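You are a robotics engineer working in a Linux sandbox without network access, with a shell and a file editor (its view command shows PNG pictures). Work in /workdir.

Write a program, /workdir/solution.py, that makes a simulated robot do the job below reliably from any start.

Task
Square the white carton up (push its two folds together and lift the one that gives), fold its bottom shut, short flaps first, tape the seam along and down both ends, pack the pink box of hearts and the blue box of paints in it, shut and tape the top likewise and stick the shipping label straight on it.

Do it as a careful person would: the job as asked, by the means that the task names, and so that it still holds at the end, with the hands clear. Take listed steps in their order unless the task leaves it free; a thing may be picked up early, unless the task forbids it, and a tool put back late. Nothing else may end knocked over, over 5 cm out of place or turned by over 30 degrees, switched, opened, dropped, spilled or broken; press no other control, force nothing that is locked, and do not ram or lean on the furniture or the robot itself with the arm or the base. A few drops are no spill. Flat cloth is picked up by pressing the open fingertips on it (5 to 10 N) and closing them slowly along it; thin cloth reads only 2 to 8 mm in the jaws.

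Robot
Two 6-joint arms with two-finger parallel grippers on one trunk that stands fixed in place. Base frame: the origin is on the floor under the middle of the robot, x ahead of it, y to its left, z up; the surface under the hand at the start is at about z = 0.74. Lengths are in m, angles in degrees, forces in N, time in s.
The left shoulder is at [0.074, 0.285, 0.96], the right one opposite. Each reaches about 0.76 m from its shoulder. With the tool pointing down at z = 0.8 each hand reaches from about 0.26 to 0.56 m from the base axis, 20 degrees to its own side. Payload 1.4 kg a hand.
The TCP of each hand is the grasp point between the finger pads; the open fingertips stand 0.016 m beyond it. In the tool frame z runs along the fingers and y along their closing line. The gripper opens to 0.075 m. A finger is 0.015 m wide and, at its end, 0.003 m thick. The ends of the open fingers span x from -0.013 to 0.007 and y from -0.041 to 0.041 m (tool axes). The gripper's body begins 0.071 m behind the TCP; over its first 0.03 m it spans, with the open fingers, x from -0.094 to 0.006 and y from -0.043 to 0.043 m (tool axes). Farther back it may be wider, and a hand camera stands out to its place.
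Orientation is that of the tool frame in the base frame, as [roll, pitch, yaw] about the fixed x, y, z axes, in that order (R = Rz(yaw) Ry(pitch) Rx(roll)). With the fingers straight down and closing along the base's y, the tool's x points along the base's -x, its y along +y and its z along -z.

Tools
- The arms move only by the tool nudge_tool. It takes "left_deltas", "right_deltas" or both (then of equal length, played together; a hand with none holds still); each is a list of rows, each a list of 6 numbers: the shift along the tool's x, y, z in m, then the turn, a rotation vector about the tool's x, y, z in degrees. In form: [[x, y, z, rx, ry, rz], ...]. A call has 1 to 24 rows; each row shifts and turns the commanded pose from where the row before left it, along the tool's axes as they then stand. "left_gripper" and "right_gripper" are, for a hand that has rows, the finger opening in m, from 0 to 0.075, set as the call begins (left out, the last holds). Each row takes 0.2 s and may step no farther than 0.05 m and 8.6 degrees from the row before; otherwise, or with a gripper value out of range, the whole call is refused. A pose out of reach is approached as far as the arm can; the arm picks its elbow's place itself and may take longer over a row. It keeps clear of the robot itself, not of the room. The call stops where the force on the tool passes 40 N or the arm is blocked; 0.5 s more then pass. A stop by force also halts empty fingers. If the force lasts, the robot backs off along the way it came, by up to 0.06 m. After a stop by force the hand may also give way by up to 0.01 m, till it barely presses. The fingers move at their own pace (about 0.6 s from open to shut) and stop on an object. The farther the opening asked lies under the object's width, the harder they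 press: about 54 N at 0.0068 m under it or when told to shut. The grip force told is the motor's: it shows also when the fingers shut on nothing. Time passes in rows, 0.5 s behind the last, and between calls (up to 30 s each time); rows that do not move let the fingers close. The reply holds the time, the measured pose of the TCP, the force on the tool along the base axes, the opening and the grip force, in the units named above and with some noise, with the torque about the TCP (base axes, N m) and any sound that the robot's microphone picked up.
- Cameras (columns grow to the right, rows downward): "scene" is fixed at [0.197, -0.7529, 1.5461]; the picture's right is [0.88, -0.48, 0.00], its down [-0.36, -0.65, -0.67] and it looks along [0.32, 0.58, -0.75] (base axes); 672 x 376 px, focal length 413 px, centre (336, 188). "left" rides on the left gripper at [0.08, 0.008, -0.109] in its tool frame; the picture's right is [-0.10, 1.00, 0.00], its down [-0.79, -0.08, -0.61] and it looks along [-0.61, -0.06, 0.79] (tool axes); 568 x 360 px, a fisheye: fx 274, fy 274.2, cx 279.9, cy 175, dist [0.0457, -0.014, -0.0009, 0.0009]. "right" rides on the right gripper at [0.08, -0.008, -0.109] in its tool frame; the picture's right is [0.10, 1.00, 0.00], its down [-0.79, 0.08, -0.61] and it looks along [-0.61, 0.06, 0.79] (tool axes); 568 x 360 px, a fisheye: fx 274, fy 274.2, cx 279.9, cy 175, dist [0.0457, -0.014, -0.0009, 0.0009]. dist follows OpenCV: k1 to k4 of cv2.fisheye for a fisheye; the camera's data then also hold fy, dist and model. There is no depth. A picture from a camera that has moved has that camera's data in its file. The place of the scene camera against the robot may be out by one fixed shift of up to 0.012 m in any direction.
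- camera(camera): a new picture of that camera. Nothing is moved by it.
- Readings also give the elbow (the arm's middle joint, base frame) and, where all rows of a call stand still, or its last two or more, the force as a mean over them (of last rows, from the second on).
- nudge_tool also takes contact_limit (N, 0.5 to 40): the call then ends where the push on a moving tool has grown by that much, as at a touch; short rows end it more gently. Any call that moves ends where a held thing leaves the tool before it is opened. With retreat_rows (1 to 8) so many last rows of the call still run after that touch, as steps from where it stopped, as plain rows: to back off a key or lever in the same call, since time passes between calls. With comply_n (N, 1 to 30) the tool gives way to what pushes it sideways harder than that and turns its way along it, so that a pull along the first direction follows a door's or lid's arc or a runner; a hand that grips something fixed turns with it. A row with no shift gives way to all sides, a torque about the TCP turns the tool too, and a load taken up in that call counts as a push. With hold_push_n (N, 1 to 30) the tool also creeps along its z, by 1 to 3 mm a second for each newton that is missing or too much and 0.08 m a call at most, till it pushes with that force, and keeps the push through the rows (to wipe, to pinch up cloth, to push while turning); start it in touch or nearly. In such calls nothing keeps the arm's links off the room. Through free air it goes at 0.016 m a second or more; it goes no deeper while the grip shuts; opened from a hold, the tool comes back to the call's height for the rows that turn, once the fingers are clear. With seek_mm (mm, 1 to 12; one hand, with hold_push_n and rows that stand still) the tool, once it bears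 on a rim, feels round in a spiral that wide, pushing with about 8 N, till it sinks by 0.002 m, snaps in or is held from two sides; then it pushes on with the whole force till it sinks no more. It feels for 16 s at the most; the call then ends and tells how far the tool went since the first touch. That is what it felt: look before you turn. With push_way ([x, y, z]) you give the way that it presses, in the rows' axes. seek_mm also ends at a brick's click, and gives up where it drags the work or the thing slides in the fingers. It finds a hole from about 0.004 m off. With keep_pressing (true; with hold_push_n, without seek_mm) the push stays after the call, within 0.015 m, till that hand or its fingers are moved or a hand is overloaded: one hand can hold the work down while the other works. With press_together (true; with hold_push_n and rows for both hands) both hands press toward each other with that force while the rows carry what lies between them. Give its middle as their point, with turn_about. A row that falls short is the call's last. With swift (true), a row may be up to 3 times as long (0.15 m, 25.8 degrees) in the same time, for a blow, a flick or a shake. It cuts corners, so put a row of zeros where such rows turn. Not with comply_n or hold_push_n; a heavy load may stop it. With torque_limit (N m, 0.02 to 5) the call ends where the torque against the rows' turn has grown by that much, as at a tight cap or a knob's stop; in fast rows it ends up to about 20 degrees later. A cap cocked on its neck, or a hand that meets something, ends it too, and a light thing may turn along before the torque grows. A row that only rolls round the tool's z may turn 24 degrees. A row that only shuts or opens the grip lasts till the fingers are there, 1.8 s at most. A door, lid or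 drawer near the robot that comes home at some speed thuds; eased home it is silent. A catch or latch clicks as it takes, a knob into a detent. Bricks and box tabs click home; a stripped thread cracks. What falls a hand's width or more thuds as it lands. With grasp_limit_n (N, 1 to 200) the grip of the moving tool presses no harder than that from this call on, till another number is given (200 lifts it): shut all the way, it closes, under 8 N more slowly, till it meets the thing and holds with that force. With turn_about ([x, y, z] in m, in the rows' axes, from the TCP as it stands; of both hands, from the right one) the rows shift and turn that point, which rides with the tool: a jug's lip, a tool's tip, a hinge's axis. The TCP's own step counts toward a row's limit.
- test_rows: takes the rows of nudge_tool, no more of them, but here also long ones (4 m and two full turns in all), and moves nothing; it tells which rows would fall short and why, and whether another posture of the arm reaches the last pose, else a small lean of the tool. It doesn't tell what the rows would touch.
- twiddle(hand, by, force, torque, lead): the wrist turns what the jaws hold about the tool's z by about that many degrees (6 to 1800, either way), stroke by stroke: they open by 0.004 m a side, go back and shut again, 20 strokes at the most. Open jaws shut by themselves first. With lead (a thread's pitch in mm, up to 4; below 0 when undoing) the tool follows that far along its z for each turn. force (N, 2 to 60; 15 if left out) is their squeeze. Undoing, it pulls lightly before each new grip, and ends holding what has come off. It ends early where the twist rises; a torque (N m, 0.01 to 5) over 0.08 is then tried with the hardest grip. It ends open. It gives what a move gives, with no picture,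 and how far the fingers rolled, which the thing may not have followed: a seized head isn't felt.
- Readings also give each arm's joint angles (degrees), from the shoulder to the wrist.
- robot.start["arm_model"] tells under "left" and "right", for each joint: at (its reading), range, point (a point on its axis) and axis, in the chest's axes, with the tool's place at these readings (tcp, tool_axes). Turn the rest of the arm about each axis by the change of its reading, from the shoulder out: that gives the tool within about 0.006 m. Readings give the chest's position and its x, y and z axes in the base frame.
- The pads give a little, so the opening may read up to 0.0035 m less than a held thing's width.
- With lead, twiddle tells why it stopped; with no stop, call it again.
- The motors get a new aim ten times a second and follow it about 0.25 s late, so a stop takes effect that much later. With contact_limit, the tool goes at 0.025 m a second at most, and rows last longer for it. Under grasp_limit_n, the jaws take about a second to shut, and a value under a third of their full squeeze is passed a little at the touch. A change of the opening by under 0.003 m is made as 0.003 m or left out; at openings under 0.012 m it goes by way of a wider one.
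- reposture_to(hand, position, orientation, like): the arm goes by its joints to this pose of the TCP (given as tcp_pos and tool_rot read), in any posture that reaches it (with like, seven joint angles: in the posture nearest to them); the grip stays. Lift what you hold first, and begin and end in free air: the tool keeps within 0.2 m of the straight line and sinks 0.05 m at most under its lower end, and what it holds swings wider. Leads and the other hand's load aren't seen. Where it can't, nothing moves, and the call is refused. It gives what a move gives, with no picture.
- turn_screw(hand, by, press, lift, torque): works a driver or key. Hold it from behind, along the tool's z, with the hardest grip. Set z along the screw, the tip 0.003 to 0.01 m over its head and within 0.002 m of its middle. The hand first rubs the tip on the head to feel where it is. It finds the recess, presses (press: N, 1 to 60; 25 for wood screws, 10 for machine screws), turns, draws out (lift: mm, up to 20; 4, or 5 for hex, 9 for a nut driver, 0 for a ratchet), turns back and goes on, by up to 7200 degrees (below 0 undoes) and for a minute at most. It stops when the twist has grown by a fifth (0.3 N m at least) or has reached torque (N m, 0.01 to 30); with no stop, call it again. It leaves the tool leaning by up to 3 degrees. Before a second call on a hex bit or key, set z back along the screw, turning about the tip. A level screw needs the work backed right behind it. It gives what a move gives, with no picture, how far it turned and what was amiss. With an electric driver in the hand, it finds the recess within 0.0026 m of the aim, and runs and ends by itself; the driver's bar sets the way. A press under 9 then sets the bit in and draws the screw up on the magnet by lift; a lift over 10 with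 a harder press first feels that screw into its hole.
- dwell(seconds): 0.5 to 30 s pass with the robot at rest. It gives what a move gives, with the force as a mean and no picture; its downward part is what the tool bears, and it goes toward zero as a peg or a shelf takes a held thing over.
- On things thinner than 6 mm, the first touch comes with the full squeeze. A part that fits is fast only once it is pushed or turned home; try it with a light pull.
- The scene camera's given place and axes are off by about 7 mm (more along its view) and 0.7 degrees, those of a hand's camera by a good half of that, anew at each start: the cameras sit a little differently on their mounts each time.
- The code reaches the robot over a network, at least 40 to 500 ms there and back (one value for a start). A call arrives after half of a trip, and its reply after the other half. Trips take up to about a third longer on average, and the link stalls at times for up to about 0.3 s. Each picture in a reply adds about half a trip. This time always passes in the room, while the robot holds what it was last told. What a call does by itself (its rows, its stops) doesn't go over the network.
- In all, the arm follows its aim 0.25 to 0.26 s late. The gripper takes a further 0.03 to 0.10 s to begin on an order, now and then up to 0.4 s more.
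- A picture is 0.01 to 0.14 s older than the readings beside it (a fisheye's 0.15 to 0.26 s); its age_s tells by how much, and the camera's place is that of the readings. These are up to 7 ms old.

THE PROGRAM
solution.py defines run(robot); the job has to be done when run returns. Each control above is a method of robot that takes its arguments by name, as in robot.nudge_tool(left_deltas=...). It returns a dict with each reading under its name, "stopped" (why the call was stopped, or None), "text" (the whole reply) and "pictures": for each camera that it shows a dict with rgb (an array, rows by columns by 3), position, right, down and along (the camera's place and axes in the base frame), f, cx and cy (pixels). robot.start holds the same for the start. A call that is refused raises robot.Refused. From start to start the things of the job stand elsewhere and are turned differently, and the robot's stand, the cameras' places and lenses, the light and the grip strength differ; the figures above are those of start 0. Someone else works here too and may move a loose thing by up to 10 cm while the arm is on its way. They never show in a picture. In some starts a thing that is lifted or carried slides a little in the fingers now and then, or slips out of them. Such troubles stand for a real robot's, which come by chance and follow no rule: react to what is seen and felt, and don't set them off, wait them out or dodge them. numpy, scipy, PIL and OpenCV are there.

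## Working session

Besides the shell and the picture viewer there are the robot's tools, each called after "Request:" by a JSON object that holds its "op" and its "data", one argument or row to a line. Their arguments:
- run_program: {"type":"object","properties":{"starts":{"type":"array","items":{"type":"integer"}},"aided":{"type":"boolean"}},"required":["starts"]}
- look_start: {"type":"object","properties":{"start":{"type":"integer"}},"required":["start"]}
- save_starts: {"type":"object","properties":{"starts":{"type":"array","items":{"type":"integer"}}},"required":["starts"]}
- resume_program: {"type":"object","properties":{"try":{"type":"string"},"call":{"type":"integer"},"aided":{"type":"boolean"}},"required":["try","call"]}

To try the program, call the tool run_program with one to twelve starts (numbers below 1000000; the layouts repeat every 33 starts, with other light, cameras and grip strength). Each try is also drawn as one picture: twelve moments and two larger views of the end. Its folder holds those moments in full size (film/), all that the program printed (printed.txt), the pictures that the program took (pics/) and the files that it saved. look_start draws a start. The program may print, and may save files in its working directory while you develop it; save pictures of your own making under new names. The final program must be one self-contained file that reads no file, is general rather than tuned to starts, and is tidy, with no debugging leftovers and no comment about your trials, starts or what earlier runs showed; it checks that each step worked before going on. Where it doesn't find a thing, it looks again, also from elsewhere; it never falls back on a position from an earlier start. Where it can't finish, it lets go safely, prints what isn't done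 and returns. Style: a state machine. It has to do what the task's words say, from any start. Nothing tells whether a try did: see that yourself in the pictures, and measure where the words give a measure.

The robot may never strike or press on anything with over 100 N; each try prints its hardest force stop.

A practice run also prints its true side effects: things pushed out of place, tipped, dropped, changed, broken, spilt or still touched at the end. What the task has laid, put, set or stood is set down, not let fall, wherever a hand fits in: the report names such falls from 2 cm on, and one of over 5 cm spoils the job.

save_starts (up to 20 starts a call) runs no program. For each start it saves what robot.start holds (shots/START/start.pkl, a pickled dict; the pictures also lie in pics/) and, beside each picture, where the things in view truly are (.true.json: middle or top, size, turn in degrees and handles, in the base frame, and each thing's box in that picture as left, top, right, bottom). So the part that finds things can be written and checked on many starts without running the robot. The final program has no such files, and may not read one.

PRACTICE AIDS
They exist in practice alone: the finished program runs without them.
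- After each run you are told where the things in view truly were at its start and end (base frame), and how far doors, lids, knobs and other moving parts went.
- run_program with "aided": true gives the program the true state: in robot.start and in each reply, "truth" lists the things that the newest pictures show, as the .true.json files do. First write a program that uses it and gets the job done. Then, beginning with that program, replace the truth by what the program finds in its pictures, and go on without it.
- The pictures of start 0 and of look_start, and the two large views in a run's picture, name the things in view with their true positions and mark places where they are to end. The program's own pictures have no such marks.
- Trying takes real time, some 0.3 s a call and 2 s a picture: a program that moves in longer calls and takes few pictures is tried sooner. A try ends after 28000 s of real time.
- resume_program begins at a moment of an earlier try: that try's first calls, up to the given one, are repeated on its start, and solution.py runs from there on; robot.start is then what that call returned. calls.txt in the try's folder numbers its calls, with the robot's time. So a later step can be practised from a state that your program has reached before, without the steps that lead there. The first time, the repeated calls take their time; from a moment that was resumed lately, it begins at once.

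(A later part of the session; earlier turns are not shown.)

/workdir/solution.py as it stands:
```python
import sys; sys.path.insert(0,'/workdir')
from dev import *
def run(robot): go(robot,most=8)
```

```bash
cd /workdir && cat src/h_carrying.py src/f_carton.py
```

```text
# ---------------------------------------------------------------- carrying the boxes and the gun

HOVER, CARRY, RAKED = 0.04, 0.045, 0.08
BOX_HOLDS = [*product(range(-20, 51, 10), [0]), *product((42, 48, 54), [0.045])]  # tilts and offsets
GUN_GRASPS = [(tilt, backward) for backward in (False, True) for tilt in range(0, 33 if backward else 49, 8)]
PARKING = vec(0.36, -0.54, 65)  # about where the gun lies handy for taping
# By the side from which a fallen gun's handle is taken: the pitch and roll at which a hand can set it down.
RIGHTING = {0: [(0, 0)], 90: [(0, -25)], 270: [(0, 25)], 180: [(-21, -100), (-6, 100)]}


@dataclass
class Grip:
    """How a thing is taken, and the load that it is in its own frame, whose origin lies at a height."""
    opening: float
    widths: np.ndarray
    squeeze: float
    height: float
    load: Load


def box_grip(name, size):
    middle = size[2] / 2 * Z
    return Grip(OPEN, size[1:], 15, TABLE, Load(name, 0.7, middle, beads(middle - 0.042 * X, middle + 0.042 * X, 0.024, 5)))


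GRIPS = {name: box_grip(name, size) for name, (size, _) in BOXES.items()}
GRIPS['gun'] = Grip(0.06, vec(0.022, 0.035), 200, GUN_HEIGHT, Load('gun', 4.5, vec(0.075, 0.02, 0), np.vstack([
    beads((-0.09, 0, 0), (0.03, 0, 0), 0.017, 5), beads((0.15, -0.015, 0), GUN_ROLLER, 0.028, 2),
    [(*GUN_ROLL + 0.03 * heading(angle), 0.03) for angle in range(0, 360, 45)]])))


def raised(aim, distance):
    """The aim moved as nearly upward as it can be without the jaws brushing what lies between them."""
    return aim.by(distance * unit(Z - aim.R[2, 1] * aim.R[:, 1]))


class Carrier:
    """Picks things up and sets them down with one hand."""

    def __init__(self, scene, hand):
        self.scene, self.rig, self.arm = scene, scene.rig, scene.rig.arms[hand]
        self.homes = {}

    def go(self, way, **options):
        self.rig.move(**{self.arm.name: way}, **options)

    def grasp_cost(self, name, grasp):
        return self.scene.aim_cost(self.arm, [grasp], GRIPS[name].opening, (name, 'sheet', 'table'))

    def pick(self, name, planner):
        """Takes a thing by the grasp that a planner gives first, once it is seen to lie under the hand."""
        def hover():
            plan = planner()
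            self.hover(name, plan[0])
            return plan

        plan, place = self.scene.approach(name, hover, 0.008, [self.arm])
        found = self.scene.places[name]
        grasp = plan[0].by((found - place) * LEVEL)
        self.homes.setdefault(name, found)
        self.arm.way_back = name, grasp, found
        self.seize(name, grasp, at_height(found, GRIPS[name].height), turn(Z, place[2]))
        return plan

    def hover(self, name, grasp):
        self.rig.travel(**{self.arm.name: raised(grasp, HOVER)}, jaws={self.arm.name: GRIPS[name].opening})

    def seize(self, name, grasp, origin, axes):
        """Lifts a thing whose own frame lies at an origin, with these axes."""
        arm, grip = self.arm, GRIPS[name]
        self.go(raised(grasp, 0.025))
        self.go(grasp, times=2)
        self.rig.grip(grip.squeeze, **{arm.name: 0})
        self.scene.forget(name)
        if np.abs(arm.gap - grip.widths).min() > 0.007:
            raise Setback(f'the {name} is not in the jaws')
        origin, axes = (origin - arm.p) @ arm.R, grasp.R.T @ axes
        arm.load = replace(grip.load, centre=origin + axes @ grip.load.centre, spheres=placed(grip.load.spheres, origin, axes))
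        self.go(grasp.by(CARRY * Z), free=True)

    def let_go(self, release, opening):
        self.go(release.by(0.012 * Z), times=2)
        self.go(release.by(-0.002 * Z), gain=0)
        self.arm.load = None
        self.go(release, gain=0)
        self.rig.grip(**{self.arm.name: opening})

    def put(self, name, release, spot):
        self.rig.travel(**{self.arm.name: release.by(CARRY * Z)})
        self.let_go(release, GRIPS[name].opening)
        self.go(raised(release, 0.06), free=True)
        self.scene.note(name, spot)
        if name == 'gun' and self.scene.fallen_gun is not None:
            self.scene.forget(name)
        else:
            self.scene.find(name, [self.arm])

    def rake(self, name, hull, middles):
        """Lays the shut fingers over the far upper edge of a thing that cannot be taken, and draws it nearer.

        The thing is given by points on its hull; the fingers pass over one of the middles.
        """
        arm, plans = self.arm, []
        for middle, swing, tilt, roll in product(middles, (-12, 0, 12), (42, 50, 58, 66), (90, -90)):
            bearing = azimuth(middle - shoulder(arm.side)) + swing
            way, crossed = heading(bearing), hull[np.abs((hull - middle) @ heading(bearing + 90)) < 0.012]
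            aim = Aim(crossed[np.argmax(crossed @ (cos(tilt) * way + sin(tilt) * Z))], tool(bearing, tilt, roll), TIP - 0.02 * Z)
            cost = self.scene.aim_cost(arm, [aim, aim.by(-RAKED * way)], 0, (name, 'sheet'))
            plans.append((cost + (tilt + abs(swing)) / 20, aim, way))
        aim, way = cheapest(plans, f'the {name} is out of reach')
        self.rig.travel(**{arm.name: aim.by(0.04 * Z)}, jaws={arm.name: 0})
        self.go(aim.by(0.016 * Z), times=2)
        self.go(aim.pushing(-2.5 * Z), gain=0)
        self.go(aim.by(-RAKED * way).pushing(-(2.5 + GRIPS[name].load.weight / 2) * (Z + way)), gain=0, step=0.01)
        self.go(arm.here().by(0.06 * Z), free=True)
        self.scene.places[name] = self.scene.places[name] - RAKED / 2 * way

    def put_down(self):
        """Sets what the hand holds down where it was taken, or where it can lie better."""
        if self.arm.load and self.arm.load.name in GRIPS:
            self.put(*self.arm.way_back)


def box_grasp(name, place, flip, tilt, offset, lean=0, skew=0, base=TABLE):
    """The jaws across a box, tilted along it and leant across it, off its middle toward the hand's camera.

    Jaws that come askew turn the box as they shut.
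    """
    top = at_height(place, base + BOXES[name][0][2] - 0.004) - offset * heading(place[2] + flip)
    return Aim(top, turn(Z, place[2] + flip + skew) @ turn(X, lean) @ tool(0, tilt), ZERO)


class Boxes(Carrier):
    """Takes the boxes out of the way, and later into the carton."""
    lower_height = BOXES[PACKING_ORDER[0]][0][2]

    def best_grasp(self, name, place, flip, tilt, offset, skews=(0,)):
        grasps = [(abs(lean) / 10 + abs(skew) / 8, box_grasp(name, place, flip, tilt, offset, lean, skew))
                  for lean, skew in product((0, -8, 8, -18, 18), skews)]
        return min(((cost + self.grasp_cost(name, grasp), grasp) for cost, grasp in grasps), key=lambda pair: pair[0])

    def keep_out(self):
        return Block(vec(self.scene.sheet_goal()[0], -0.05, TABLE), vec(0.3, 0.63, 1))

    def is_in_the_way(self, name):
        return self.keep_out().distance(posed(outline(BOXES[name][0]), self.scene.places[name])).min() < -0.012

    def lies_handy(self, name):
        return min(cost for cost, _, _ in self.upright_grasps(name)) < 4

    def intrusion(self, name, place, keep_out):
        """How far a box at this place reaches into a block, beyond the table, or too near other things."""
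        points = posed(outline(BOXES[name][0]), place)
        return max(-keep_out.distance(points).min(), self.scene.front + 0.015 - points[:, 0].min(),
                   points[:, 1].max() - self.scene.left_end + 0.005, 0.025 - self.scene.room(points, [name]).min())

    def tilted_grasps(self, name):
        """Costs and grasps, each with its tilt and offset. A far box is taken by its end."""
        return [(*self.best_grasp(name, self.scene.places[name], flip, tilt, offset, (0, -14, 14) if offset else (0,)),
                 tilt, offset) for flip, (tilt, offset) in product((0, 180), BOX_HOLDS)]

    def plan_shift(self, name):
        """Grasps that take a box from its place to a handy one out of the way."""
        keep_out = self.keep_out()

        def spot_cost(spot):
            reach = norm((spot - shoulder(1))[:2])
            return (60 * max(self.intrusion(name, spot, keep_out), 0) + 12 * max(reach - 0.42, 0.2 - reach, 0)
                    + spot[0] + spot[1] + abs(spot[2] + 60) / 300)

        spots = [vec(*spot) for spot in product(np.arange(self.scene.front + 0.04, 0.6, 0.02),
                                                np.arange(0.18, 0.44, 0.016), range(-90, 1, 18))]
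        plans, spots = [], sorted(spots, key=spot_cost)[:30:3]
        for cost, grasp, tilt, offset in self.tilted_grasps(name):
            for spot, spot_flip in product(spots, (0, 180)) if np.isfinite(cost) else ():
                release_cost, release = self.best_grasp(name, spot, spot_flip, tilt, offset)
                plans.append((cost + release_cost + abs(tilt) / 40 + 30 * offset + 2 * spot_cost(spot), grasp, release, spot))
        return cheapest(plans, f'the {name} is out of reach')

    def shift(self, name):
        place, size = self.scene.places[name], BOXES[name][0]
        self.rig.travel(right=rest('right'))
        if norm((place - shoulder(1))[:2]) < 0.55 or min(each[0] for each in self.tilted_grasps(name)) < 4.5:
            return self.put(name, *self.pick(name, partial(self.plan_shift, name))[1:])
        self.rake(name, posed(outline(size), place) * LEVEL + (TABLE + size[2]) * Z, posed(np.outer((-0.035, 0, 0.035), X), place))
        self.scene.find(name, [self.arm])

    def upright_grasps(self, name):
        """Costs and grasps, each with its tilt and offset. The lower box's lets the camera pass outside the flap."""
        tilts, offset = ((-7, -2, 4), 0.022) if name == PACKING_ORDER[0] else ((0, 6, -7), 0.01)
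        for flip, tilt in product((0, 180), tilts):
            cost, grasp = self.best_grasp(name, self.scene.places[name], flip, tilt, offset)
            yield cost + abs(tilt - tilts[0]) / 10, grasp, (tilt, offset)

    def plan_packing(self, name):
        """A grasp, and a release in the carton."""
        grasp, (tilt, offset) = cheapest(self.upright_grasps(name), f'the {name} cannot be taken upright')
        tilt, under = (min(tilt, -5), 0) if name == PACKING_ORDER[0] else (tilt, self.lower_height)
        return grasp, box_grasp(name, self.scene.carton.state[:3], 0, tilt, offset, base=TABLE + 2 * CARD + under)

    def pack(self, name):
        self.rig.travel(right=rest('right'))
        release = self.pick(name, partial(self.plan_packing, name))[1]
        width = self.arm.gap
        if name == PACKING_ORDER[0]:
            self.lower_height = max(BOXES[name][0][1:], key=lambda side: abs(side - width))
        heights = np.linspace(self.scene.carton.rim[2] + LONG_FLAP + 0.055, release.p[2] + 0.025, 5)
        way = [self.arm.eased(replace(release, p=at_height(release.p, z))) for z in heights]
        self.rig.travel(left=way[0])
        self.go(way[0])
        self.go(way[1:], step=0.015)
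        self.let_go(self.arm.eased(release), width + 0.016)
        self.go(way[::-1], step=0.02, free=True)


def gun_grasp(place, tilt, backward=False):
    return Aim(at_height(place, GUN_HEIGHT), tool(place[2] + 180 * backward, tilt), ZERO)


def carried(aim, p, R):
    """An aim in a thing's own frame, when the thing has this pose."""
    return replace(aim, p=p + R @ aim.p, R=R @ aim.R)


def clash_with_gun(held):
    """The cost of a hand's nearness to the roll, the nose and the side plate, for a grasp in the gun's frame."""
    parts = np.vstack([GRIPS['gun'].load.spheres[5:], beads((0.026, -0.03, -0.024), (0.026, 0.03, -0.024), 0.016, 5)])
    return 200 * max(0.006 - sphere_gap(placed(hand_spheres(0.05), held.p, held.R), parts), 0)


class Gun(Carrier):
    """Turns the gun so that it can be taken for taping, which is with the hand's camera over the roll."""

    def plan_move(self, spots, spot_costs):
        place, plans = self.scene.places['gun'], []
        for tilt, backward in GUN_GRASPS:
            grasp = gun_grasp(place, tilt, backward)
            cost = self.grasp_cost('gun', grasp) + abs(tilt - 8) / 40
            for spot, spot_cost in zip(spots, spot_costs) if np.isfinite(cost) else ():
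                release = gun_grasp(spot, tilt, backward)
                plans.append((cost + self.grasp_cost('gun', release) + spot_cost, grasp, release, spot))
        return cheapest(plans, 'the gun is out of reach')

    def move_to(self, spots, spot_cost):
        self.put('gun', *self.pick('gun', partial(self.plan_move, spots, list(map(spot_cost, spots))))[1:])

    def parking_cost(self, spot):
        roll, nose = posed(np.array([GUN_ROLL, GUN_ROLLER]), spot)
        astray = max(self.scene.front + 0.07 - roll[0], -0.52 - roll[1], roll[1] + 0.43, nose[1] + 0.35,
                     0.05 - self.scene.room(at_height(nose, TABLE), ['gun']), 0)
        margin = self.arm.margin(*(gun_grasp(spot, slant, True).by(up * Z) for slant in (-10, 14) for up in (0, 0.06)))
        return 100 * astray + max(16 - margin, 0) / 4 + abs(spot[2] - PARKING[2]) / 100

    def parking_spots(self):
        spots = product(np.arange(0.28, 0.46, 0.02), np.arange(-0.6, -0.47, 0.02), range(40, 90, 6))
        return sorted(vec(*spots), key=self.parking_cost)[:24]

    def turn_round(self):
        self.rig.travel(left=aside('left'))
        self.move_to(self.parking_spots(), self.parking_cost)

    def lies_flat(self):
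        return self.scene.fallen_gun is None

    def lies_handy(self):
        return self.parking_cost(self.scene.places['gun']) < 3

    def plan_taking(self, slant):
        grasp = gun_grasp(self.scene.places['gun'], slant, True)
        return cheapest([(self.grasp_cost('gun', grasp), grasp)], 'the gun does not lie handy')

    def take(self, slant):
        self.pick('gun', partial(self.plan_taking, slant))
        if abs(self.arm.gap - GRIPS['gun'].widths[0]) > 0.005:
            raise Setback('the gun sits askew in the jaws')

    def is_home(self):
        off = self.scene.places['gun'] - self.homes.get('gun', self.scene.places['gun'])
        return norm(off[:2]) < 0.02 and abs(wrap(off[2])) < 10

    def homing_cost(self, spot):
        return min(sum(self.grasp_cost('gun', gun_grasp(place, *how)) for place in (spot, self.homes['gun']))
                   for how in GUN_GRASPS)

    def put_back(self):
        """Where no one grasp suits both the gun's place and its home, takes it to a spot between."""
        try:
            self.move_to([self.homes['gun']], lambda spot: 0)
        except OutOfReach:
            self.move_to(self.parking_spots(), self.homing_cost)


class Retrieval:
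    """Brings a gun that has fallen a step nearer to lying flat at its parking place, with the hand that can."""

    def __init__(self, scene):
        self.scene, self.rig = scene, scene.rig
        self.guns = {name: Gun(scene, name) for name in SIDES}
        self.state = np.insert(scene.places['gun'], [2, 3, 3], 0) if scene.fallen_gun is None else scene.fallen_gun
        self.p, self.R = gun_pose(self.state)

    def grasps(self, gun, side):
        """Grasps on the handle from one of its sides, each with how it lies in the gun's frame once the jaws have shut."""
        for along, flip, tilt in product((-0.012, -0.032, -0.052), (0, 180), range(-60, 61, 12)):
            held = Aim(along * X, turn(X, side) @ tool(flip, tilt), ZERO)
            leant = [(abs(lean) / 10, carried(held, self.p, self.R @ turn(X, lean))) for lean in (0, -10, 10, -20, 20)]
            leant = [(cost + abs(grasp.R[2, 1]) + gun.grasp_cost('gun', grasp), grasp) for cost, grasp in leant
                     if abs(grasp.R[2, 1]) < 0.75 and grasp.R[2, 2] < -0.4 and clash_with_gun(held) < 1]
            cost, grasp = min(leant, key=lambda pair: pair[0], default=(np.inf, None))
            if np.isfinite(cost):
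                yield cost + abs(tilt) / 40 + clash_with_gun(held) - 15 * along, held, grasp

    def landings(self, arm, pitch, roll):
        """Poses on the free part of the table in which the gun just touches it, so tilted."""
        states = vec(*product(np.arange(0.24, 0.6, 0.04), np.arange(-0.6, 0.3, 0.04), [0], range(5, 360, 20), [pitch], [roll]))
        p, R = gun_pose(states)
        hull, reach = p[:, None] + GUN_HULL @ np.swapaxes(R, 1, 2), norm((p - shoulder(arm.side))[:, :2])
        middle = p + R @ GRIPS['gun'].load.centre
        free = (hull[..., 0].min(1) > self.scene.front - 0.05) & (middle[:, 0] > self.scene.front + 0.07) & \
               (hull[..., 1].min(1) > -0.72) & (self.scene.room(hull, ['gun']).min(1) > 0.03) & (reach < 0.62)
        costs = (20 * np.maximum(0.26 - reach, 0) + 6 * norm(p[:, :2] - PARKING[:2]) + 2 * (abs(roll) > 45)
                 + np.abs(wrap(states[:, 3] - PARKING[2])) / 120 + 8 * np.maximum(self.scene.front + 0.02 - hull[..., 0].min(1), 0))
        return zip(costs[free], states[free][:, [0, 1, 3]], p[free], R[free])

    def handing_cost(self, spot):
        """How badly the right hand can take the gun from a spot where it lies flat."""
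        return min(self.guns['right'].grasp_cost('gun', gun_grasp(spot, tilt, backward))
                   for tilt, backward in GUN_GRASPS[::2])

    def plan(self):
        options, plans = [], [(np.inf,)]
        for gun, (side, tilts) in product(self.guns.values(), RIGHTING.items()):
            grasps = list(self.grasps(gun, side))
            for spot_cost, *landing in (each for tilt in tilts if grasps for each in self.landings(gun.arm, *tilt)):
                options += [(spot_cost + cost, gun, held, grasp, *landing) for cost, held, grasp in grasps]
        for least, gun, held, grasp, spot, p, R in sorted(options, key=lambda option: option[0]):
            if least > plans[-1][0]:
                break
            release = carried(held, p, R)
            cost = least + self.scene.aim_cost(gun.arm, [release], 0.04, ['gun'])
            if cost < plans[-1][0] and gun.arm is self.rig.left and R[2, 2] > 0.5:
                cost += self.handing_cost(spot)
            if cost < plans[-1][0]:
                plans.append((cost, gun, held, grasp, release, spot))
        return cheapest(plans, 'the fallen gun is out of reach')

    def rake(self):
        roll = self.p + self.R @ GUN_ROLL
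        gun, other = sorted(self.guns.values(), key=lambda each: norm(roll - shoulder(each.arm.side)))
        self.rig.travel(**{other.arm.name: aside(other.arm.name)})
        gun.rake('gun', self.p + GUN_HULL @ self.R.T, [roll])
        self.scene.forget('gun')

    def carry_out(self):
        """Plans anew from what the hand sees above the gun, if it lies otherwise than thought."""
        scene = self.scene
        try:
            gun, held, grasp, *landing = self.plan()
        except OutOfReach:
            return self.rake()
        other = self.rig.other(gun.arm)
        self.rig.travel(**{other.name: aside(other.name)})
        gun.hover('gun', grasp)
        if not scene.note_fallen_gun(scene.pictures(self.p), self.state):
            self.scene.forget('gun')
            raise Setback('the gun is not seen under the hand')
        seen = Retrieval(scene)
        if norm(seen.p - self.p) < 0.012 and norm(turn_between(seen.R, self.R)) < 12:
            grasp = grasp.by(carried(held, seen.p, seen.R).p - grasp.p)
            scene.fallen_gun, gun.arm.way_back = seen.state, ('gun', *landing)
            gun.seize('gun', grasp, seen.p, grasp.R @ held.R.T)
            gun.put_down()


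# ---------------------------------------------------------------- the opened carton

HALF_LENGTH, HALF_WIDTH = LENGTH / 2 + CARD, WIDTH / 2 + CARD
RIM_HEIGHT = {'lying': TABLE + 2 * HALF_WIDTH, 'bottom up': TABLE + LONG_FLAP + HEIGHT + 0.002,
              'upright': TABLE + HEIGHT + 0.003}
# How the four upper flaps stand at each stage of the closing.
ALL_UP, SHORT_IN, HALF_IN, ALL_IN, SHUT = vec((0, 0, 0, 0), (60, 60, 0, 0), (85, 85, 28, 28), (88, 88, 46, 46), (90,) * 4)


@dataclass
class Carton:
    """The carton as a tube: lying on its front wall, standing on its top flaps, or upright.

    Its state is x, y, the bearing of u (along the seam, to the robot's right), the angle from u to the end walls,
    and how far the upper flaps are folded in: right, left (the short ones), back and front (the long ones).
    """
    stance: str
    state: np.ndarray

    @property
    def u(self):
        return heading(self.state[2])

    @property
    def v(self):
        return heading(self.state[2] + 90)

    @property
    def rim(self):
        return at_height(self.state, RIM_HEIGHT[self.stance])

    @property
    def flaps(self):
        return self.state[4:]

    @property
    def slot(self):
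        """Where the edges of the back and the front flap lie across the seam."""
        return (HALF_WIDTH - LONG_FLAP * sin(self.flaps[2:])) * vec(1, -1)

    def at(self, along, across=0.0, up=0.0):
        return self.rim + along * self.u + across * self.v + up * Z

    def folded(self, flaps):
        return replace(self, state=np.r_[self.state[:4], flaps])

    def variants(self):
        """The ways it may be after a step that was broken off."""
        if self.stance == 'lying':
            return [replace(self, state=np.r_[self.state[:3], corner, ALL_UP]) for corner in (4, 25, 50, 70, 88, 110)]
        return [self.folded(flaps) for flaps in (ALL_UP, SHORT_IN * vec(0, 1, 0, 0), SHORT_IN, HALF_IN, ALL_IN, SHUT)]

    def strip(self, start, end):
        """Rows of points across the carton, along a line between two places given from the middle of its rim."""
        return self.rim + np.linspace(start, end, 50)[:, None] + np.linspace(-0.056, 0.056, 15)[:, None] * self.v

    def shape(self, state):
        long, short = HALF_LENGTH * X, HALF_WIDTH * heading(state[3])
        walls = [(long, short, SHORT_FLAP, CARD), (-long, -short, SHORT_FLAP, CARD),
                 (short, -long, LONG_FLAP, 0), (-short, long, LONG_FLAP, 0)]
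        faces, depth = [], HEIGHT + 0.003
        for (middle, half, flap, drop), fold in zip(walls, state[4:]):
            inward, hinge = unit(np.cross(Z, half)), half - 0.006 * unit(half) * (0.6 + drop / CARD)
            faces += [quad(middle - drop * Z, half, (drop - depth) * Z),
                      quad(middle - drop * Z, hinge, flap * (cos(fold) * Z + sin(fold) * inward))]
            if self.stance != 'upright':
                faces.append(quad(middle - depth * Z, hinge, (drop - flap + 0.001) * Z))
        if self.stance == 'upright':
            faces.append(quad(-short - depth * Z, long, 2 * short))
        if self.stance == 'lying':
            return posed((faces + short + depth / 2 * Z) @ turn(X, -90) + TABLE * Z, state)
        return posed(faces + RIM_HEIGHT[self.stance] * Z, state)


def unbroken_tape(views, strip, outward):
    """The share of a strip before the first gap in its tape, which is browner than the card on either side."""
    taped = np.zeros(len(strip), bool)
    for view in views:
        if unit(view.position - strip.mean((0, 1))) @ outward > 0.3:
            red, _, blue = np.moveaxis(view.sample(np.float32(view.rgb), view.project(strip)) + 6, -1, 0)
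            brown = np.where(view.shows(strip), np.log(red / blue), np.nan)
            taped |= brown[:, 6:9].min(1) > np.fmin.reduce(brown[:, [0, 1, -2, -1]], 1) + 0.22
    return np.argmax(np.r_[np.convolve(taped, np.ones(7), 'valid') == 0, np.zeros(6), 1]) / len(strip)


def tape_lengths(carton, views):
    """The length of tape down the right wall, along the seam and down the left wall."""
    end, down = HALF_LENGTH * carton.u, -0.08 * Z
    lines = [(end, end + down, carton.u), (0.96 * end, -0.96 * end, Z), (-end, down - end, -carton.u)]
    return vec(*(norm(b - a) * unbroken_tape(views, carton.strip(a, b), outward) for a, b, outward in lines))
```

```bash
cd /workdir && cat src/z_job.py; cat t50.py; cat dev.py | head -150
```

```text
# ---------------------------------------------------------------- the job

STEPS = ['carton squared up', 'bottom taped', 'boxes packed', 'top taped', 'label stuck on', 'gun put back']
MOST_TRIES, MOST_VISITS = 5, 24
CLASPABLE = 0.068  # the widest slot between the long flaps that the open jaws can straddle


class Job:
    """The state machine. Each state is a method that does a step, checks it and names the next state."""

    def __init__(self, robot):
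        self.rig = Rig(robot)
        self.left, self.right = self.rig.left, self.rig.right
        self.scene = Scene(self.rig)
        self.boxes, self.gun = Boxes(self.scene, 'left'), Gun(self.scene, 'right')
        self.handling, self.folding = Handling(self.scene), Folding(self.scene)
        self.labelling, self.taping = Labelling(self.scene), None
        self.done, self.abandoned = set(), False
        self.strips, self.visits, self.failures = Counter(), Counter(), Counter()

    def survey(self):
        self.scene.survey()
        return 'clear_work_place'

    def clear_work_place(self):
        awkward = [name for name in BOXES if self.boxes.is_in_the_way(name) or not self.boxes.lies_handy(name)]
        if not awkward:
            return 'place_sheet'
        self.boxes.shift(max(awkward, key=lambda name: self.scene.places[name][1]))
        return 'clear_work_place'

    def place_sheet(self):
        if self.handling.sheet_lies_well():
            return 'open_sheet'
        self.handling.slide_sheet(self.scene.sheet_goal())
        return 'place_sheet'

    def open_sheet(self):
        self.look_at_tube(self.handling.lift_fold())
        return 'square_up'

    def look_at_tube(self, expected):
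        return self.scene.measure([expected], (0.008, 0.012, 3, 10, 0.1, 0.1, 0.1, 0.1), [self.right])

    def square_up(self):
        corner = self.scene.carton.state[3]
        if corner < 10:
            self.scene.flatten()
            return 'place_sheet'
        if 76 < corner < 104:
            self.done.add('carton squared up')
            return 'stand_up'
        self.look_at_tube(self.handling.over_bend(self.scene.carton))
        return 'square_up'

    def look_at_carton(self, expected, flap_doubt=4, views=None):
        return self.scene.measure([expected], (0.012, 0.012, 5, 8, *[flap_doubt] * 4), [self.left, self.right], views)

    def look_from_above(self, expected):
        self.folding.hover(expected)
        return self.look_at_carton(expected)

    def stand_up(self):
        goal = self.handling.turning_place()
        if not self.lies_within(goal, 0.045, 12):
            self.look_at_tube(self.handling.shift(self.scene.carton, goal))
            return 'square_up'
        self.look_from_above(self.handling.stand_up(self.scene.carton))
        return 'close_carton'

    def lies_within(self, goal, distance, angle):
        off = self.scene.carton.state[:3] - goal
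        return np.abs(off[:2]).max() < distance and abs(off[2]) < angle

    def close_carton(self):
        """Picks the next step at the upper end, by how its flaps stand."""
        carton = self.scene.carton
        goal = self.handling.closing_place(carton.stance)
        if carton.flaps[2:].min() >= 36:
            self.taping = Taping.planned(self.scene)
            ready = self.lies_within(goal, 0.008, 2.5) or self.taping.leeway() > 1.4 and self.lies_within(goal, 0.03, 8)
            return 'take_gun' if ready else 'place_carton'
        if not self.lies_within(goal, 0.018, 6):
            return 'place_carton'
        if carton.flaps[2:].min() >= 14:
            one_down = carton.flaps[2:].max() > 42 and np.ptp(carton.slot) < CLASPABLE
            return 'clasp_long_flaps' if one_down else 'press_long_flaps'
        return 'fold_long_flaps' if carton.flaps[:2].min() > 40 else 'fold_short_flaps'

    def place_carton(self):
        carton = self.scene.carton
        self.look_from_above(self.handling.shift(carton, self.handling.closing_place(carton.stance)))
        return 'close_carton'

    def fold_short_flaps(self):
        self.folding.short_flaps(self.scene.carton)
        if self.look_at_carton(self.scene.carton.folded(SHORT_IN), 10).flaps[:2].min() < 40:
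            raise Setback('a short flap has not stayed folded')
        return 'close_carton'

    def fold_long_flaps(self):
        expected = self.folding.long_flaps(self.scene.carton)
        if self.look_at_carton(expected, 8).flaps[2:].min() < 14:
            raise Setback('a long flap has not stayed folded')
        return 'close_carton'

    def press_long_flaps(self):
        self.folding.press_long_flaps(self.scene.carton)
        if self.look_at_carton(self.scene.carton.folded(ALL_IN), 10).flaps[2:].max() < 36:
            raise Setback('the long flaps have not stayed down')
        return 'close_carton'

    def clasp_long_flaps(self):
        self.folding.clasp(self.scene.carton)
        self.folding.unclasp()
        if self.look_at_carton(self.scene.carton.folded(ALL_IN), 6).flaps[2:].min() < 36:
            raise Setback('a long flap has not stayed down')
        return 'close_carton'

    def take_gun(self):
        if not self.gun.lies_handy():
            self.gun.turn_round()
            return 'take_gun'
        self.folding.clasp(self.scene.carton)
        self.gun.take(self.taping.slant)
        return 'tape'

    def fetch_gun(self):
        """Lays the gun flat and handy again after a fall."""
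        if self.gun.lies_flat():
            with suppress(OutOfReach):
                self.gun.turn_round()
                return 'recover'
        Retrieval(self.scene).carry_out()
        return 'recover'

    def tape(self):
        self.taping.lay()
        self.gun.put_down()
        return 'check_tape'

    def check_tape(self):
        views = self.scene.views_of_ends([])
        carton = self.look_at_carton(self.scene.carton.folded(SHUT), 2, views)
        end = 'bottom' if carton.stance == 'bottom up' else 'top'
        lengths = tape_lengths(carton, views)
        if (lengths < LEAST_TAPE).any():
            lengths = tape_lengths(carton, self.scene.views_of_ends(views))
        print(f'Tape at the {end}, on the right wall, the seam and the left wall:', lengths.round(3), 'm')
        self.strips[end] += 1
        if (lengths < LEAST_TAPE).any():
            return 'give_up' if self.strips[end] == MOST_TRIES else 'close_carton'
        self.done.add(f'{end} taped')
        return 'turn_over' if end == 'bottom' else 'peel_label'

    def turn_over(self):
        goal = self.handling.turning_place()
        if not self.lies_within(goal, 0.022, 6):
            self.look_at_carton(self.handling.shift(self.scene.carton, goal))
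            return 'turn_over'
        self.look_from_above(self.handling.turn_over(self.scene.carton))
        return 'pack'

    def pack(self):
        if len(self.scene.packed) == len(PACKING_ORDER):
            self.done.add('boxes packed')
            self.look_from_above(self.scene.carton)
            return 'close_carton'
        name = PACKING_ORDER[len(self.scene.packed)]
        if not self.boxes.lies_handy(name):
            self.boxes.shift(name)
            return 'pack'
        self.boxes.pack(name)
        if not self.scene.in_carton(name, self.left):
            raise Setback(f'the {name} is not in the carton')
        return 'pack'

    def peel_label(self):
        place = self.labelling.better_place()
        if place:
            self.look_at_carton(self.handling.shift(self.scene.carton, vec(*place)), 2)
            return 'peel_label'
        self.labelling.peel()
        if self.labelling.on_feeder():
            self.left.load = None
            raise Setback('the label has stayed on its feeder')
        return 'lay_label'

    def lay_label(self):
        self.labelling.lay()
        return 'smooth_label'

    def smooth_label(self):
        self.labelling.smooth()
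        return 'check_label'

    def check_label(self):
        found = self.labelling.on_carton()
        if found is None:
            self.labelling.laid = False
            return 'peel_label' if self.labelling.on_feeder() else 'give_up'
        print('The label is turned by {} degrees and lies {:.3f} m from its goal.'.format(*found))
        if abs(found[0]) > STRAIGHT:
            return 'give_up'
        self.done.add('label stuck on')
        return 'put_gun_back'

    def put_gun_back(self):
        if not self.gun.lies_flat():
            return 'fetch_gun'
        if not self.gun.is_home():
            self.gun.put_back()
            return 'put_gun_back'
        self.done.add('gun put back')
        return 'finish'

    def finish(self):
        self.rig.draw_back()
        self.rig.travel(rest('left'), rest('right'), jaws=dict.fromkeys(SIDES, OPEN))
        return None

    def give_up(self):
        """Leaves the carton as it is and tidies up; if that is what fails, only lets go."""
        tidying, self.abandoned = self.abandoned or 'label stuck on' in self.done, True
        return 'let_go' if tidying or not self.scene.surveyed else 'recover'

    def let_go(self):
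        for action in (self.rig.draw_back, self.boxes.put_down, self.gun.put_down, self.finish):
            with suppress(*TROUBLES):
                action()

    def recover(self):
        """Takes the hands clear, sets down what they hold, and looks how things stand now."""
        self.rig.draw_back()
        if self.right.load:
            self.rig.travel(left=aside('left'))
        for carrier in (self.boxes, self.gun):
            carrier.put_down()
        if not self.scene.surveyed:
            return 'survey'
        self.rig.travel(rest('left'), rest('right'))
        self.scene.take_stock()
        return self.next_step()

    def next_step(self):
        carton, done = self.scene.carton, self.done
        gun_can_wait = 'top taped' in done and 'label stuck on' not in done and self.failures['fetch_gun'] > 1
        if not (gun_can_wait or self.gun.lies_flat() and (self.gun.is_home() or self.gun.lies_handy())):
            return 'fetch_gun'
        if self.abandoned or 'label stuck on' in done:
            return 'put_gun_back'
        if carton is None:
            return 'clear_work_place'
        if carton.stance == 'lying':
            return 'square_up'
        if carton.stance == 'bottom up' and 'bottom taped' in done:
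            return 'turn_over'
        if carton.stance == 'upright' and 'boxes packed' not in done:
            return 'pack'
        if 'top taped' in done:
            return 'lay_label' if self.left.load else 'smooth_label' if self.labelling.laid else 'peel_label'
        return 'check_tape' if carton.flaps[2:].min() > 75 else 'close_carton'

    def enter(self, state):
        return getattr(self, state)()

    def work(self, state='survey'):
        visits, failures = self.visits, self.failures
        while state:
            visits[state] += 1
            if visits[state] > MOST_VISITS or failures[state] >= MOST_TRIES:
                visits.clear()
                failures.clear()
                state = 'give_up'
            try:
                following = self.enter(state)
                failures[state] = 0
            except TROUBLES as trouble:
                print(f'{state}: {trouble}')
                if isinstance(trouble, Slipped) and trouble.name in GRIPS:
                    self.scene.places[trouble.name] = trouble.point * LEVEL
                failures[state] += 1
                following = 'recover'
            state = following
        missing = [step for step in STEPS if step not in self.done]
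        print('Not done: ' + ', '.join(missing) if missing else 'The job is done.')


def run(robot):
    Job(robot).work()
from dev import *
import time,sys,re,glob
def cases(run):
    L=open(f'runs/{run}/log.txt').read().split('\n');out=[];n0=None
    for l in L:
        m=re.match(r'== #(\d+) \S+ (\S+)',l)
        if m:
            if n0 is not None and red: out.append((n0,int(m[1]),list(pics)))
            n0=int(m[1]) if m[2]=='recover' else None;red=False;pics=[]
        elif 'pic' in l and 'find_fallen_gun' in l: pics.append(int(l.split()[0][1:]));red=True
    return out
def test(run,a,b,pics,most=5):
    V=[v for v in views(run) if v.n in pics];V=[V[2],V[1],V[0]]+V[3:most]
    t=[v.truth['red tape gun'] for v in V if 'red tape gun' in v.truth][-1];g=vec(*t['centre'])
    sc=load(run,b)[0].scene;c=sc.carton
    def err(s):
        p,R=gun_pose(s);return s[3:].round().astype(int),'c',((p+R@vec(0.057,0.016,0)-g)*1e3).round().astype(int),'h',((p-0.037*R[:,0]-t['handles'][0])*1e3).round().astype(int)
    for i in range(4,len(V)+1):
        t0=time.time();W=V[:i];s=sc.guess_fallen_gun(W)
        f=refit_fallen_gun([v.behind(c.shape(c.state),gun_pose(s)[0]) for v in W],s)
        print(run[4:],a,''.join(v.camera[0] for v in W),s[3:].round().astype(int),'true',t['yaw'],t['tilt'],g,'refit %.2f'%f.support,*err(f.state),(f.doubt[:2]*1e3).round(1),flush=True)
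        if f.support>0.6: break
if __name__=='__main__':
    for run in sys.argv[1:]:
        seen=set()
        for a,b,p in cases(run):
            V=[v for v in views(run) if v.n in p];t=[v.truth['red tape gun'] for v in V if 'red tape gun' in v.truth]
            if not t or len(V)<4: continue
            k=tuple(np.round(t[-1]['centre'],2))
            if k not in seen: seen.add(k);test(run,a,b,p)
"dev harness: logs, pickles the job at each state, resumes"
import prog,pickle,sys,os,traceback
from prog import *
np.set_printoptions(precision=3,suppress=True,linewidth=200)
S=dict(n=0,truth={},job=None,fresh={},t=0)
def log(*a):
    with open('log.txt','a') as f: print(*a,file=f)
def brief(T):
    o=[]
    for n,t in T.items():
        if 'now' in t and n.startswith('white'):
            w=n.split()
            if len(w)>4 and abs(t['now'])<1.5: continue
            if len(w)==4 and w[2]!='back': continue
            o.append(w[2][0].upper()+(w[3][0] if len(w)>4 else 'W')+'=%.0f'%t['now'])
    s=' '.join(sorted(o,key=lambda a:(a[1],a[0])))
    if 'white carton' in T: t=T['white carton'];s+=" |%d %d %d"%tuple(round(x*1e3) for x in t['centre'])+f" y{t['yaw']:.0f} t{t['tilt']}"
    if 'label' in S.get('state','') and 'shipping label' in T: t=T['shipping label'];s=s[s.find('|'):]+" L%d %d %d"%tuple(round(x*1e3) for x in t['centre'])+f" y{t['yaw']:.0f} t{t['tilt']} z{t['foot_top_z']}"
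    return s
def push(a):
    "force at the aim point, from the joints' deflection"
    rd=inverse(a.side,*a.reading)[0];tau=STIFFNESS*(inverse(a.side,*a.command)[0]-rd-a.friction*a.sense)-a.work_torque(a.q,None)
    Jp=jacobian(a.side,a.q,a.point(a.aim.at))[:3];w=1/np.array([0.4,1.0,1.2,0.15,0.1,0.1])
    return np.linalg.lstsq(Jp.T*w[:,None],tau*w,rcond=None)[0]
def where():
    fr=[f for f in traceback.extract_stack() if f.filename.endswith(('prog.py','solution.py')) and f.name not in('call','send','move','travel','grip','look','work','enter','run','after_stop','<lambda>','<listcomp>')]
    return '/'.join(f.name for f in fr[-2:])+':%d'%fr[-1].lineno if fr else ''
class Robot:
    def __init__(s,r): s.r=r;s.start=r.start;s.Refused=r.Refused;s.see(r.start)
    def see(s,reply):
        if 'truth' in reply:
            S['fresh']={t['name']:t for t in reply['truth']};S['truth'].update(S['fresh'])
    def __getattr__(s,name):
        def f(**k):
            try: reply=getattr(s.r,name)(**k)
            except s.r.Refused as e: log('REFUSED',e);raise
            S['n']+=1;s.see(reply);S['t']=reply.get('time_s',S['t']);S['hands']=[h for h in SIDES if h+'_deltas' in k]
            if name=='camera': log(f"#{S['n']} pic {k['camera']} {where()}")
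            return reply
        return f
_call=Rig.call;_send=Rig.send
def call(rig,control,**k):
    reply=_call(rig,control,**k);S['reply']=reply
    S.setdefault('odd',[]).extend(l[:150] for l in reply['text'].split('\n') if not l.startswith(('left_','right_','time_s','chest','left joints','right joints','stops so')))
    return reply
def dropping(rig,poses,jaws,**k):
    "practice: lets the gun go in the n-th free carrying move"
    a=rig.right
    if S.get('drop') is not None and 'right' in poses and a.load and a.load.name=='gun' and any(f.name in('travel','cut') for f in traceback.extract_stack()) and len(poses['right'])>9:
        S['drop']-=len(poses['right'])-3
        if S['drop']<0:
            n=len(poses['right'])-3+S['drop']+1;S['drop']=None
            _send(rig,{h:w[:n] for h,w in poses.items()},jaws,**k);_send(rig,{'right':[a.command]*2},{'right':0.04});_send(rig,{'right':[a.command]*3},{'right':0});log('   DROPPED at',a.p)
            return 'stopped in row 1 (right hand): the held thing left the tool'
    return _send(rig,poses,jaws,**k)
def send(rig,poses,jaws,**k):
    r=dropping(rig,poses,jaws,**k);o=[]
    for h in poses:
        a=rig.arms[h];A=a.aim;c=poses[h][-1];d=norm(c[0]-a.reading[0])
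        lag=f" L{d*1e3:.0f}/{np.abs(inverse(a.side,*c)[0]-inverse(a.side,*a.reading)[0]).max():.0f}" if d>0.04 else ''
        if norm(a.point(A.at)-A.p)>0.02 and not A.force.any(): lag+=f" q{inverse(a.side,*a.reading)[0].round().astype(int).tolist()} c{inverse(a.side,*c)[0].round().astype(int).tolist()} T{np.round(S['reply'][h+'_contact_force']).astype(int).tolist()}"
        o.append(f"{h[0]} e{((a.point(A.at)-A.p)*1000).round().astype(int).tolist()} {norm(turn_between(A.R,a.R)):.0f}d F{push(a).round().astype(int).tolist()} R{norm(np.array(S['reply'][h+'_contact_force'])):.0f} g{a.gap*1e3:.0f}{lag}".replace(', ',' '))
    for h in poses:
        a=rig.arms[h];k={'gun':'red tape gun','pink box':'pink box of hearts','blue box':'blue box of paints'}.get(a.load and a.load.name)
        if k in S['fresh']:
            t=S['fresh'][k];f=lambda p:((np.array(p)-a.p)@a.R*1e3).round().astype(int).tolist()
            o.append(('H%s'%f(t['centre'])+('%s'%f(t['handles'][0]) if t.get('handles') else '')).replace(', ',' '))
    odd=S.pop('odd',[])
    A=list(rig.arms.values());cm=[arm_spheres(a.side,inverse(a.side,*(poses[a.name][-1] if a.name in poses else a.command))[0],hand_spheres(a.gap)) for a in A];ms=[arm_spheres(a.side,inverse(a.side,*a.reading)[0],hand_spheres(a.gap)) for a in A]
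    G=[sphere_gap(a,b)*1e3 for a,b in((ms[0],ms[1]),(ms[0],cm[1]),(cm[0],ms[1]),(cm[0],cm[1]))]
    if min(G)<35: o.append('G%.0f/%.0f/%.0f/%.0f'%tuple(G))
    log(f"#{S['n']} {S['t']:.0f}s {where()}",' '.join(o),brief(S['fresh']),*(['>>',odd] if odd else []))
    for k,cams in S.get('snap',{}).items():
        if k in where() and 'look' not in where() and not any(f.name=='travel' for f in traceback.extract_stack()):
            for cam in cams: rig.look(cam)
    return r
Rig.call=call;Rig.send=send
_look=Rig.look
def look(rig,camera):
    v=_look(rig,camera);v.n=S['n'];v.truth=dict(S['fresh'])
    c=copy(v);c.rgb=cv2.imencode('.png',v.rgb)[1];c.free=cv2.imencode('.png',v.free)[1]
    with open('views.pkl','ab') as f: pickle.dump(c,f)
    return v
Rig.look=look
def views(run):
    out=[]
    with open(f'/workdir/runs/{run}/views.pkl','rb') as f:
        while True:
            try: v=pickle.load(f)
            except EOFError: return out
            v.rgb=cv2.imdecode(v.rgb,-1);v.free=cv2.imdecode(v.free,-1);out.append(v)
def save(job,state):
    r=job.rig.robot;job.rig.robot=None
    pickle.dump((job,state,S['truth']),open(f"job_{S['n']}.pkl",'wb'));job.rig.robot=r
def load(run,n=None):
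    import glob
    if n is None: n=max(int(f.split('_')[-1][:-4]) for f in glob.glob(f'/workdir/runs/{run}/job_*.pkl'))
    return pickle.load(open(f'/workdir/runs/{run}/job_{n}.pkl','rb'))
class Halt(BaseException): pass
def halt(): raise Halt
def go(robot,resume=None,stop=None,state=None,then=None,cls=None,most=9,snap={},drop=None):
    S['snap']=snap;S['drop']=drop and int(np.random.default_rng(int(abs(robot.start['right_tcp_pos'][1]*1e4+robot.start['left_tcp_pos'][0]*1e4))).integers(*drop))
    cls=cls or Job;r=Robot(robot)
    if resume:
        job,st,T=load(*resume);job.__class__=cls;job.rig.robot=r;S['n']=resume[1];S['truth']={**T,**S['truth']};state=state or st
    else: job=cls(r)
    pass
    S['job']=job;_enter=cls.enter
    def enter(self,st):
        S['state']=st;save(self,st);msg=f"== #{S['n']} {S['t']:.0f}s {st}";log(msg)
        if st==stop: raise Halt
        try: return _enter(self,st)
        except TROUBLES as e: log('!! SETBACK',type(e).__name__,e,[(f.name,f.lineno) for f in traceback.extract_tb(e.__traceback__)[2:]]);S['bad']=S.get('bad',0)+1;(S['bad']>most) and (save(self,None),halt());raise
    cls.enter=enter
    try: job.work(state or 'survey');save(job,None)
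    except Halt: pass
    except Exception: log(traceback.format_exc());print(traceback.format_exc()[-120:]);save(job,None);return
    if then: then(job);save(job,None)
_fit=prog.fit
def fit(shape,guess,spread,views,colour,*a,**k):
    f=_fit(shape,guess,spread,views,colour,*a,**k)
    if S['job']: log(f"   fit {colour} {''.join(v.camera[0] for v in views)[:6]} s{f.support:.2f}",(f.state*np.r_[1e3,1e3,np.ones(len(f.state)-2)]).round(0).astype(int).tolist(),'+-',(f.doubt*np.r_[1e3,1e3,np.ones(len(f.state)-2)]).round(1).tolist()[:4])
    return f
prog.fit=fit

_planned=Taping.planned.__func__
def planned(cls,scene):
    t=_planned(cls,scene);log(f"   leeway {t.leeway():.2f} slant {t.slant:.0f} pitch {t.pitch:.0f} hold",(t.hold.p-scene.carton.rim).round(3),t.hold.R[:,2].round(2));return t
Taping.planned=classmethod(planned)
def upgrade(job):
    job.rig.__dict__.setdefault('gains',{});job.visits=Counter();job.failures=Counter()
    if isinstance(job.scene.__dict__.setdefault('fallen_gun',None),tuple): job.scene.fallen_gun=None;job.scene.forget('gun')
    for a in job.rig.arms.values(): a.__dict__.setdefault('squeeze',0)
    for c in (job.boxes,job.gun): c.arm.__dict__.setdefault('way_back',getattr(c,'taken',None))
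_load=load
def load(*a):
    r=_load(*a);upgrade(r[0]);return r
```

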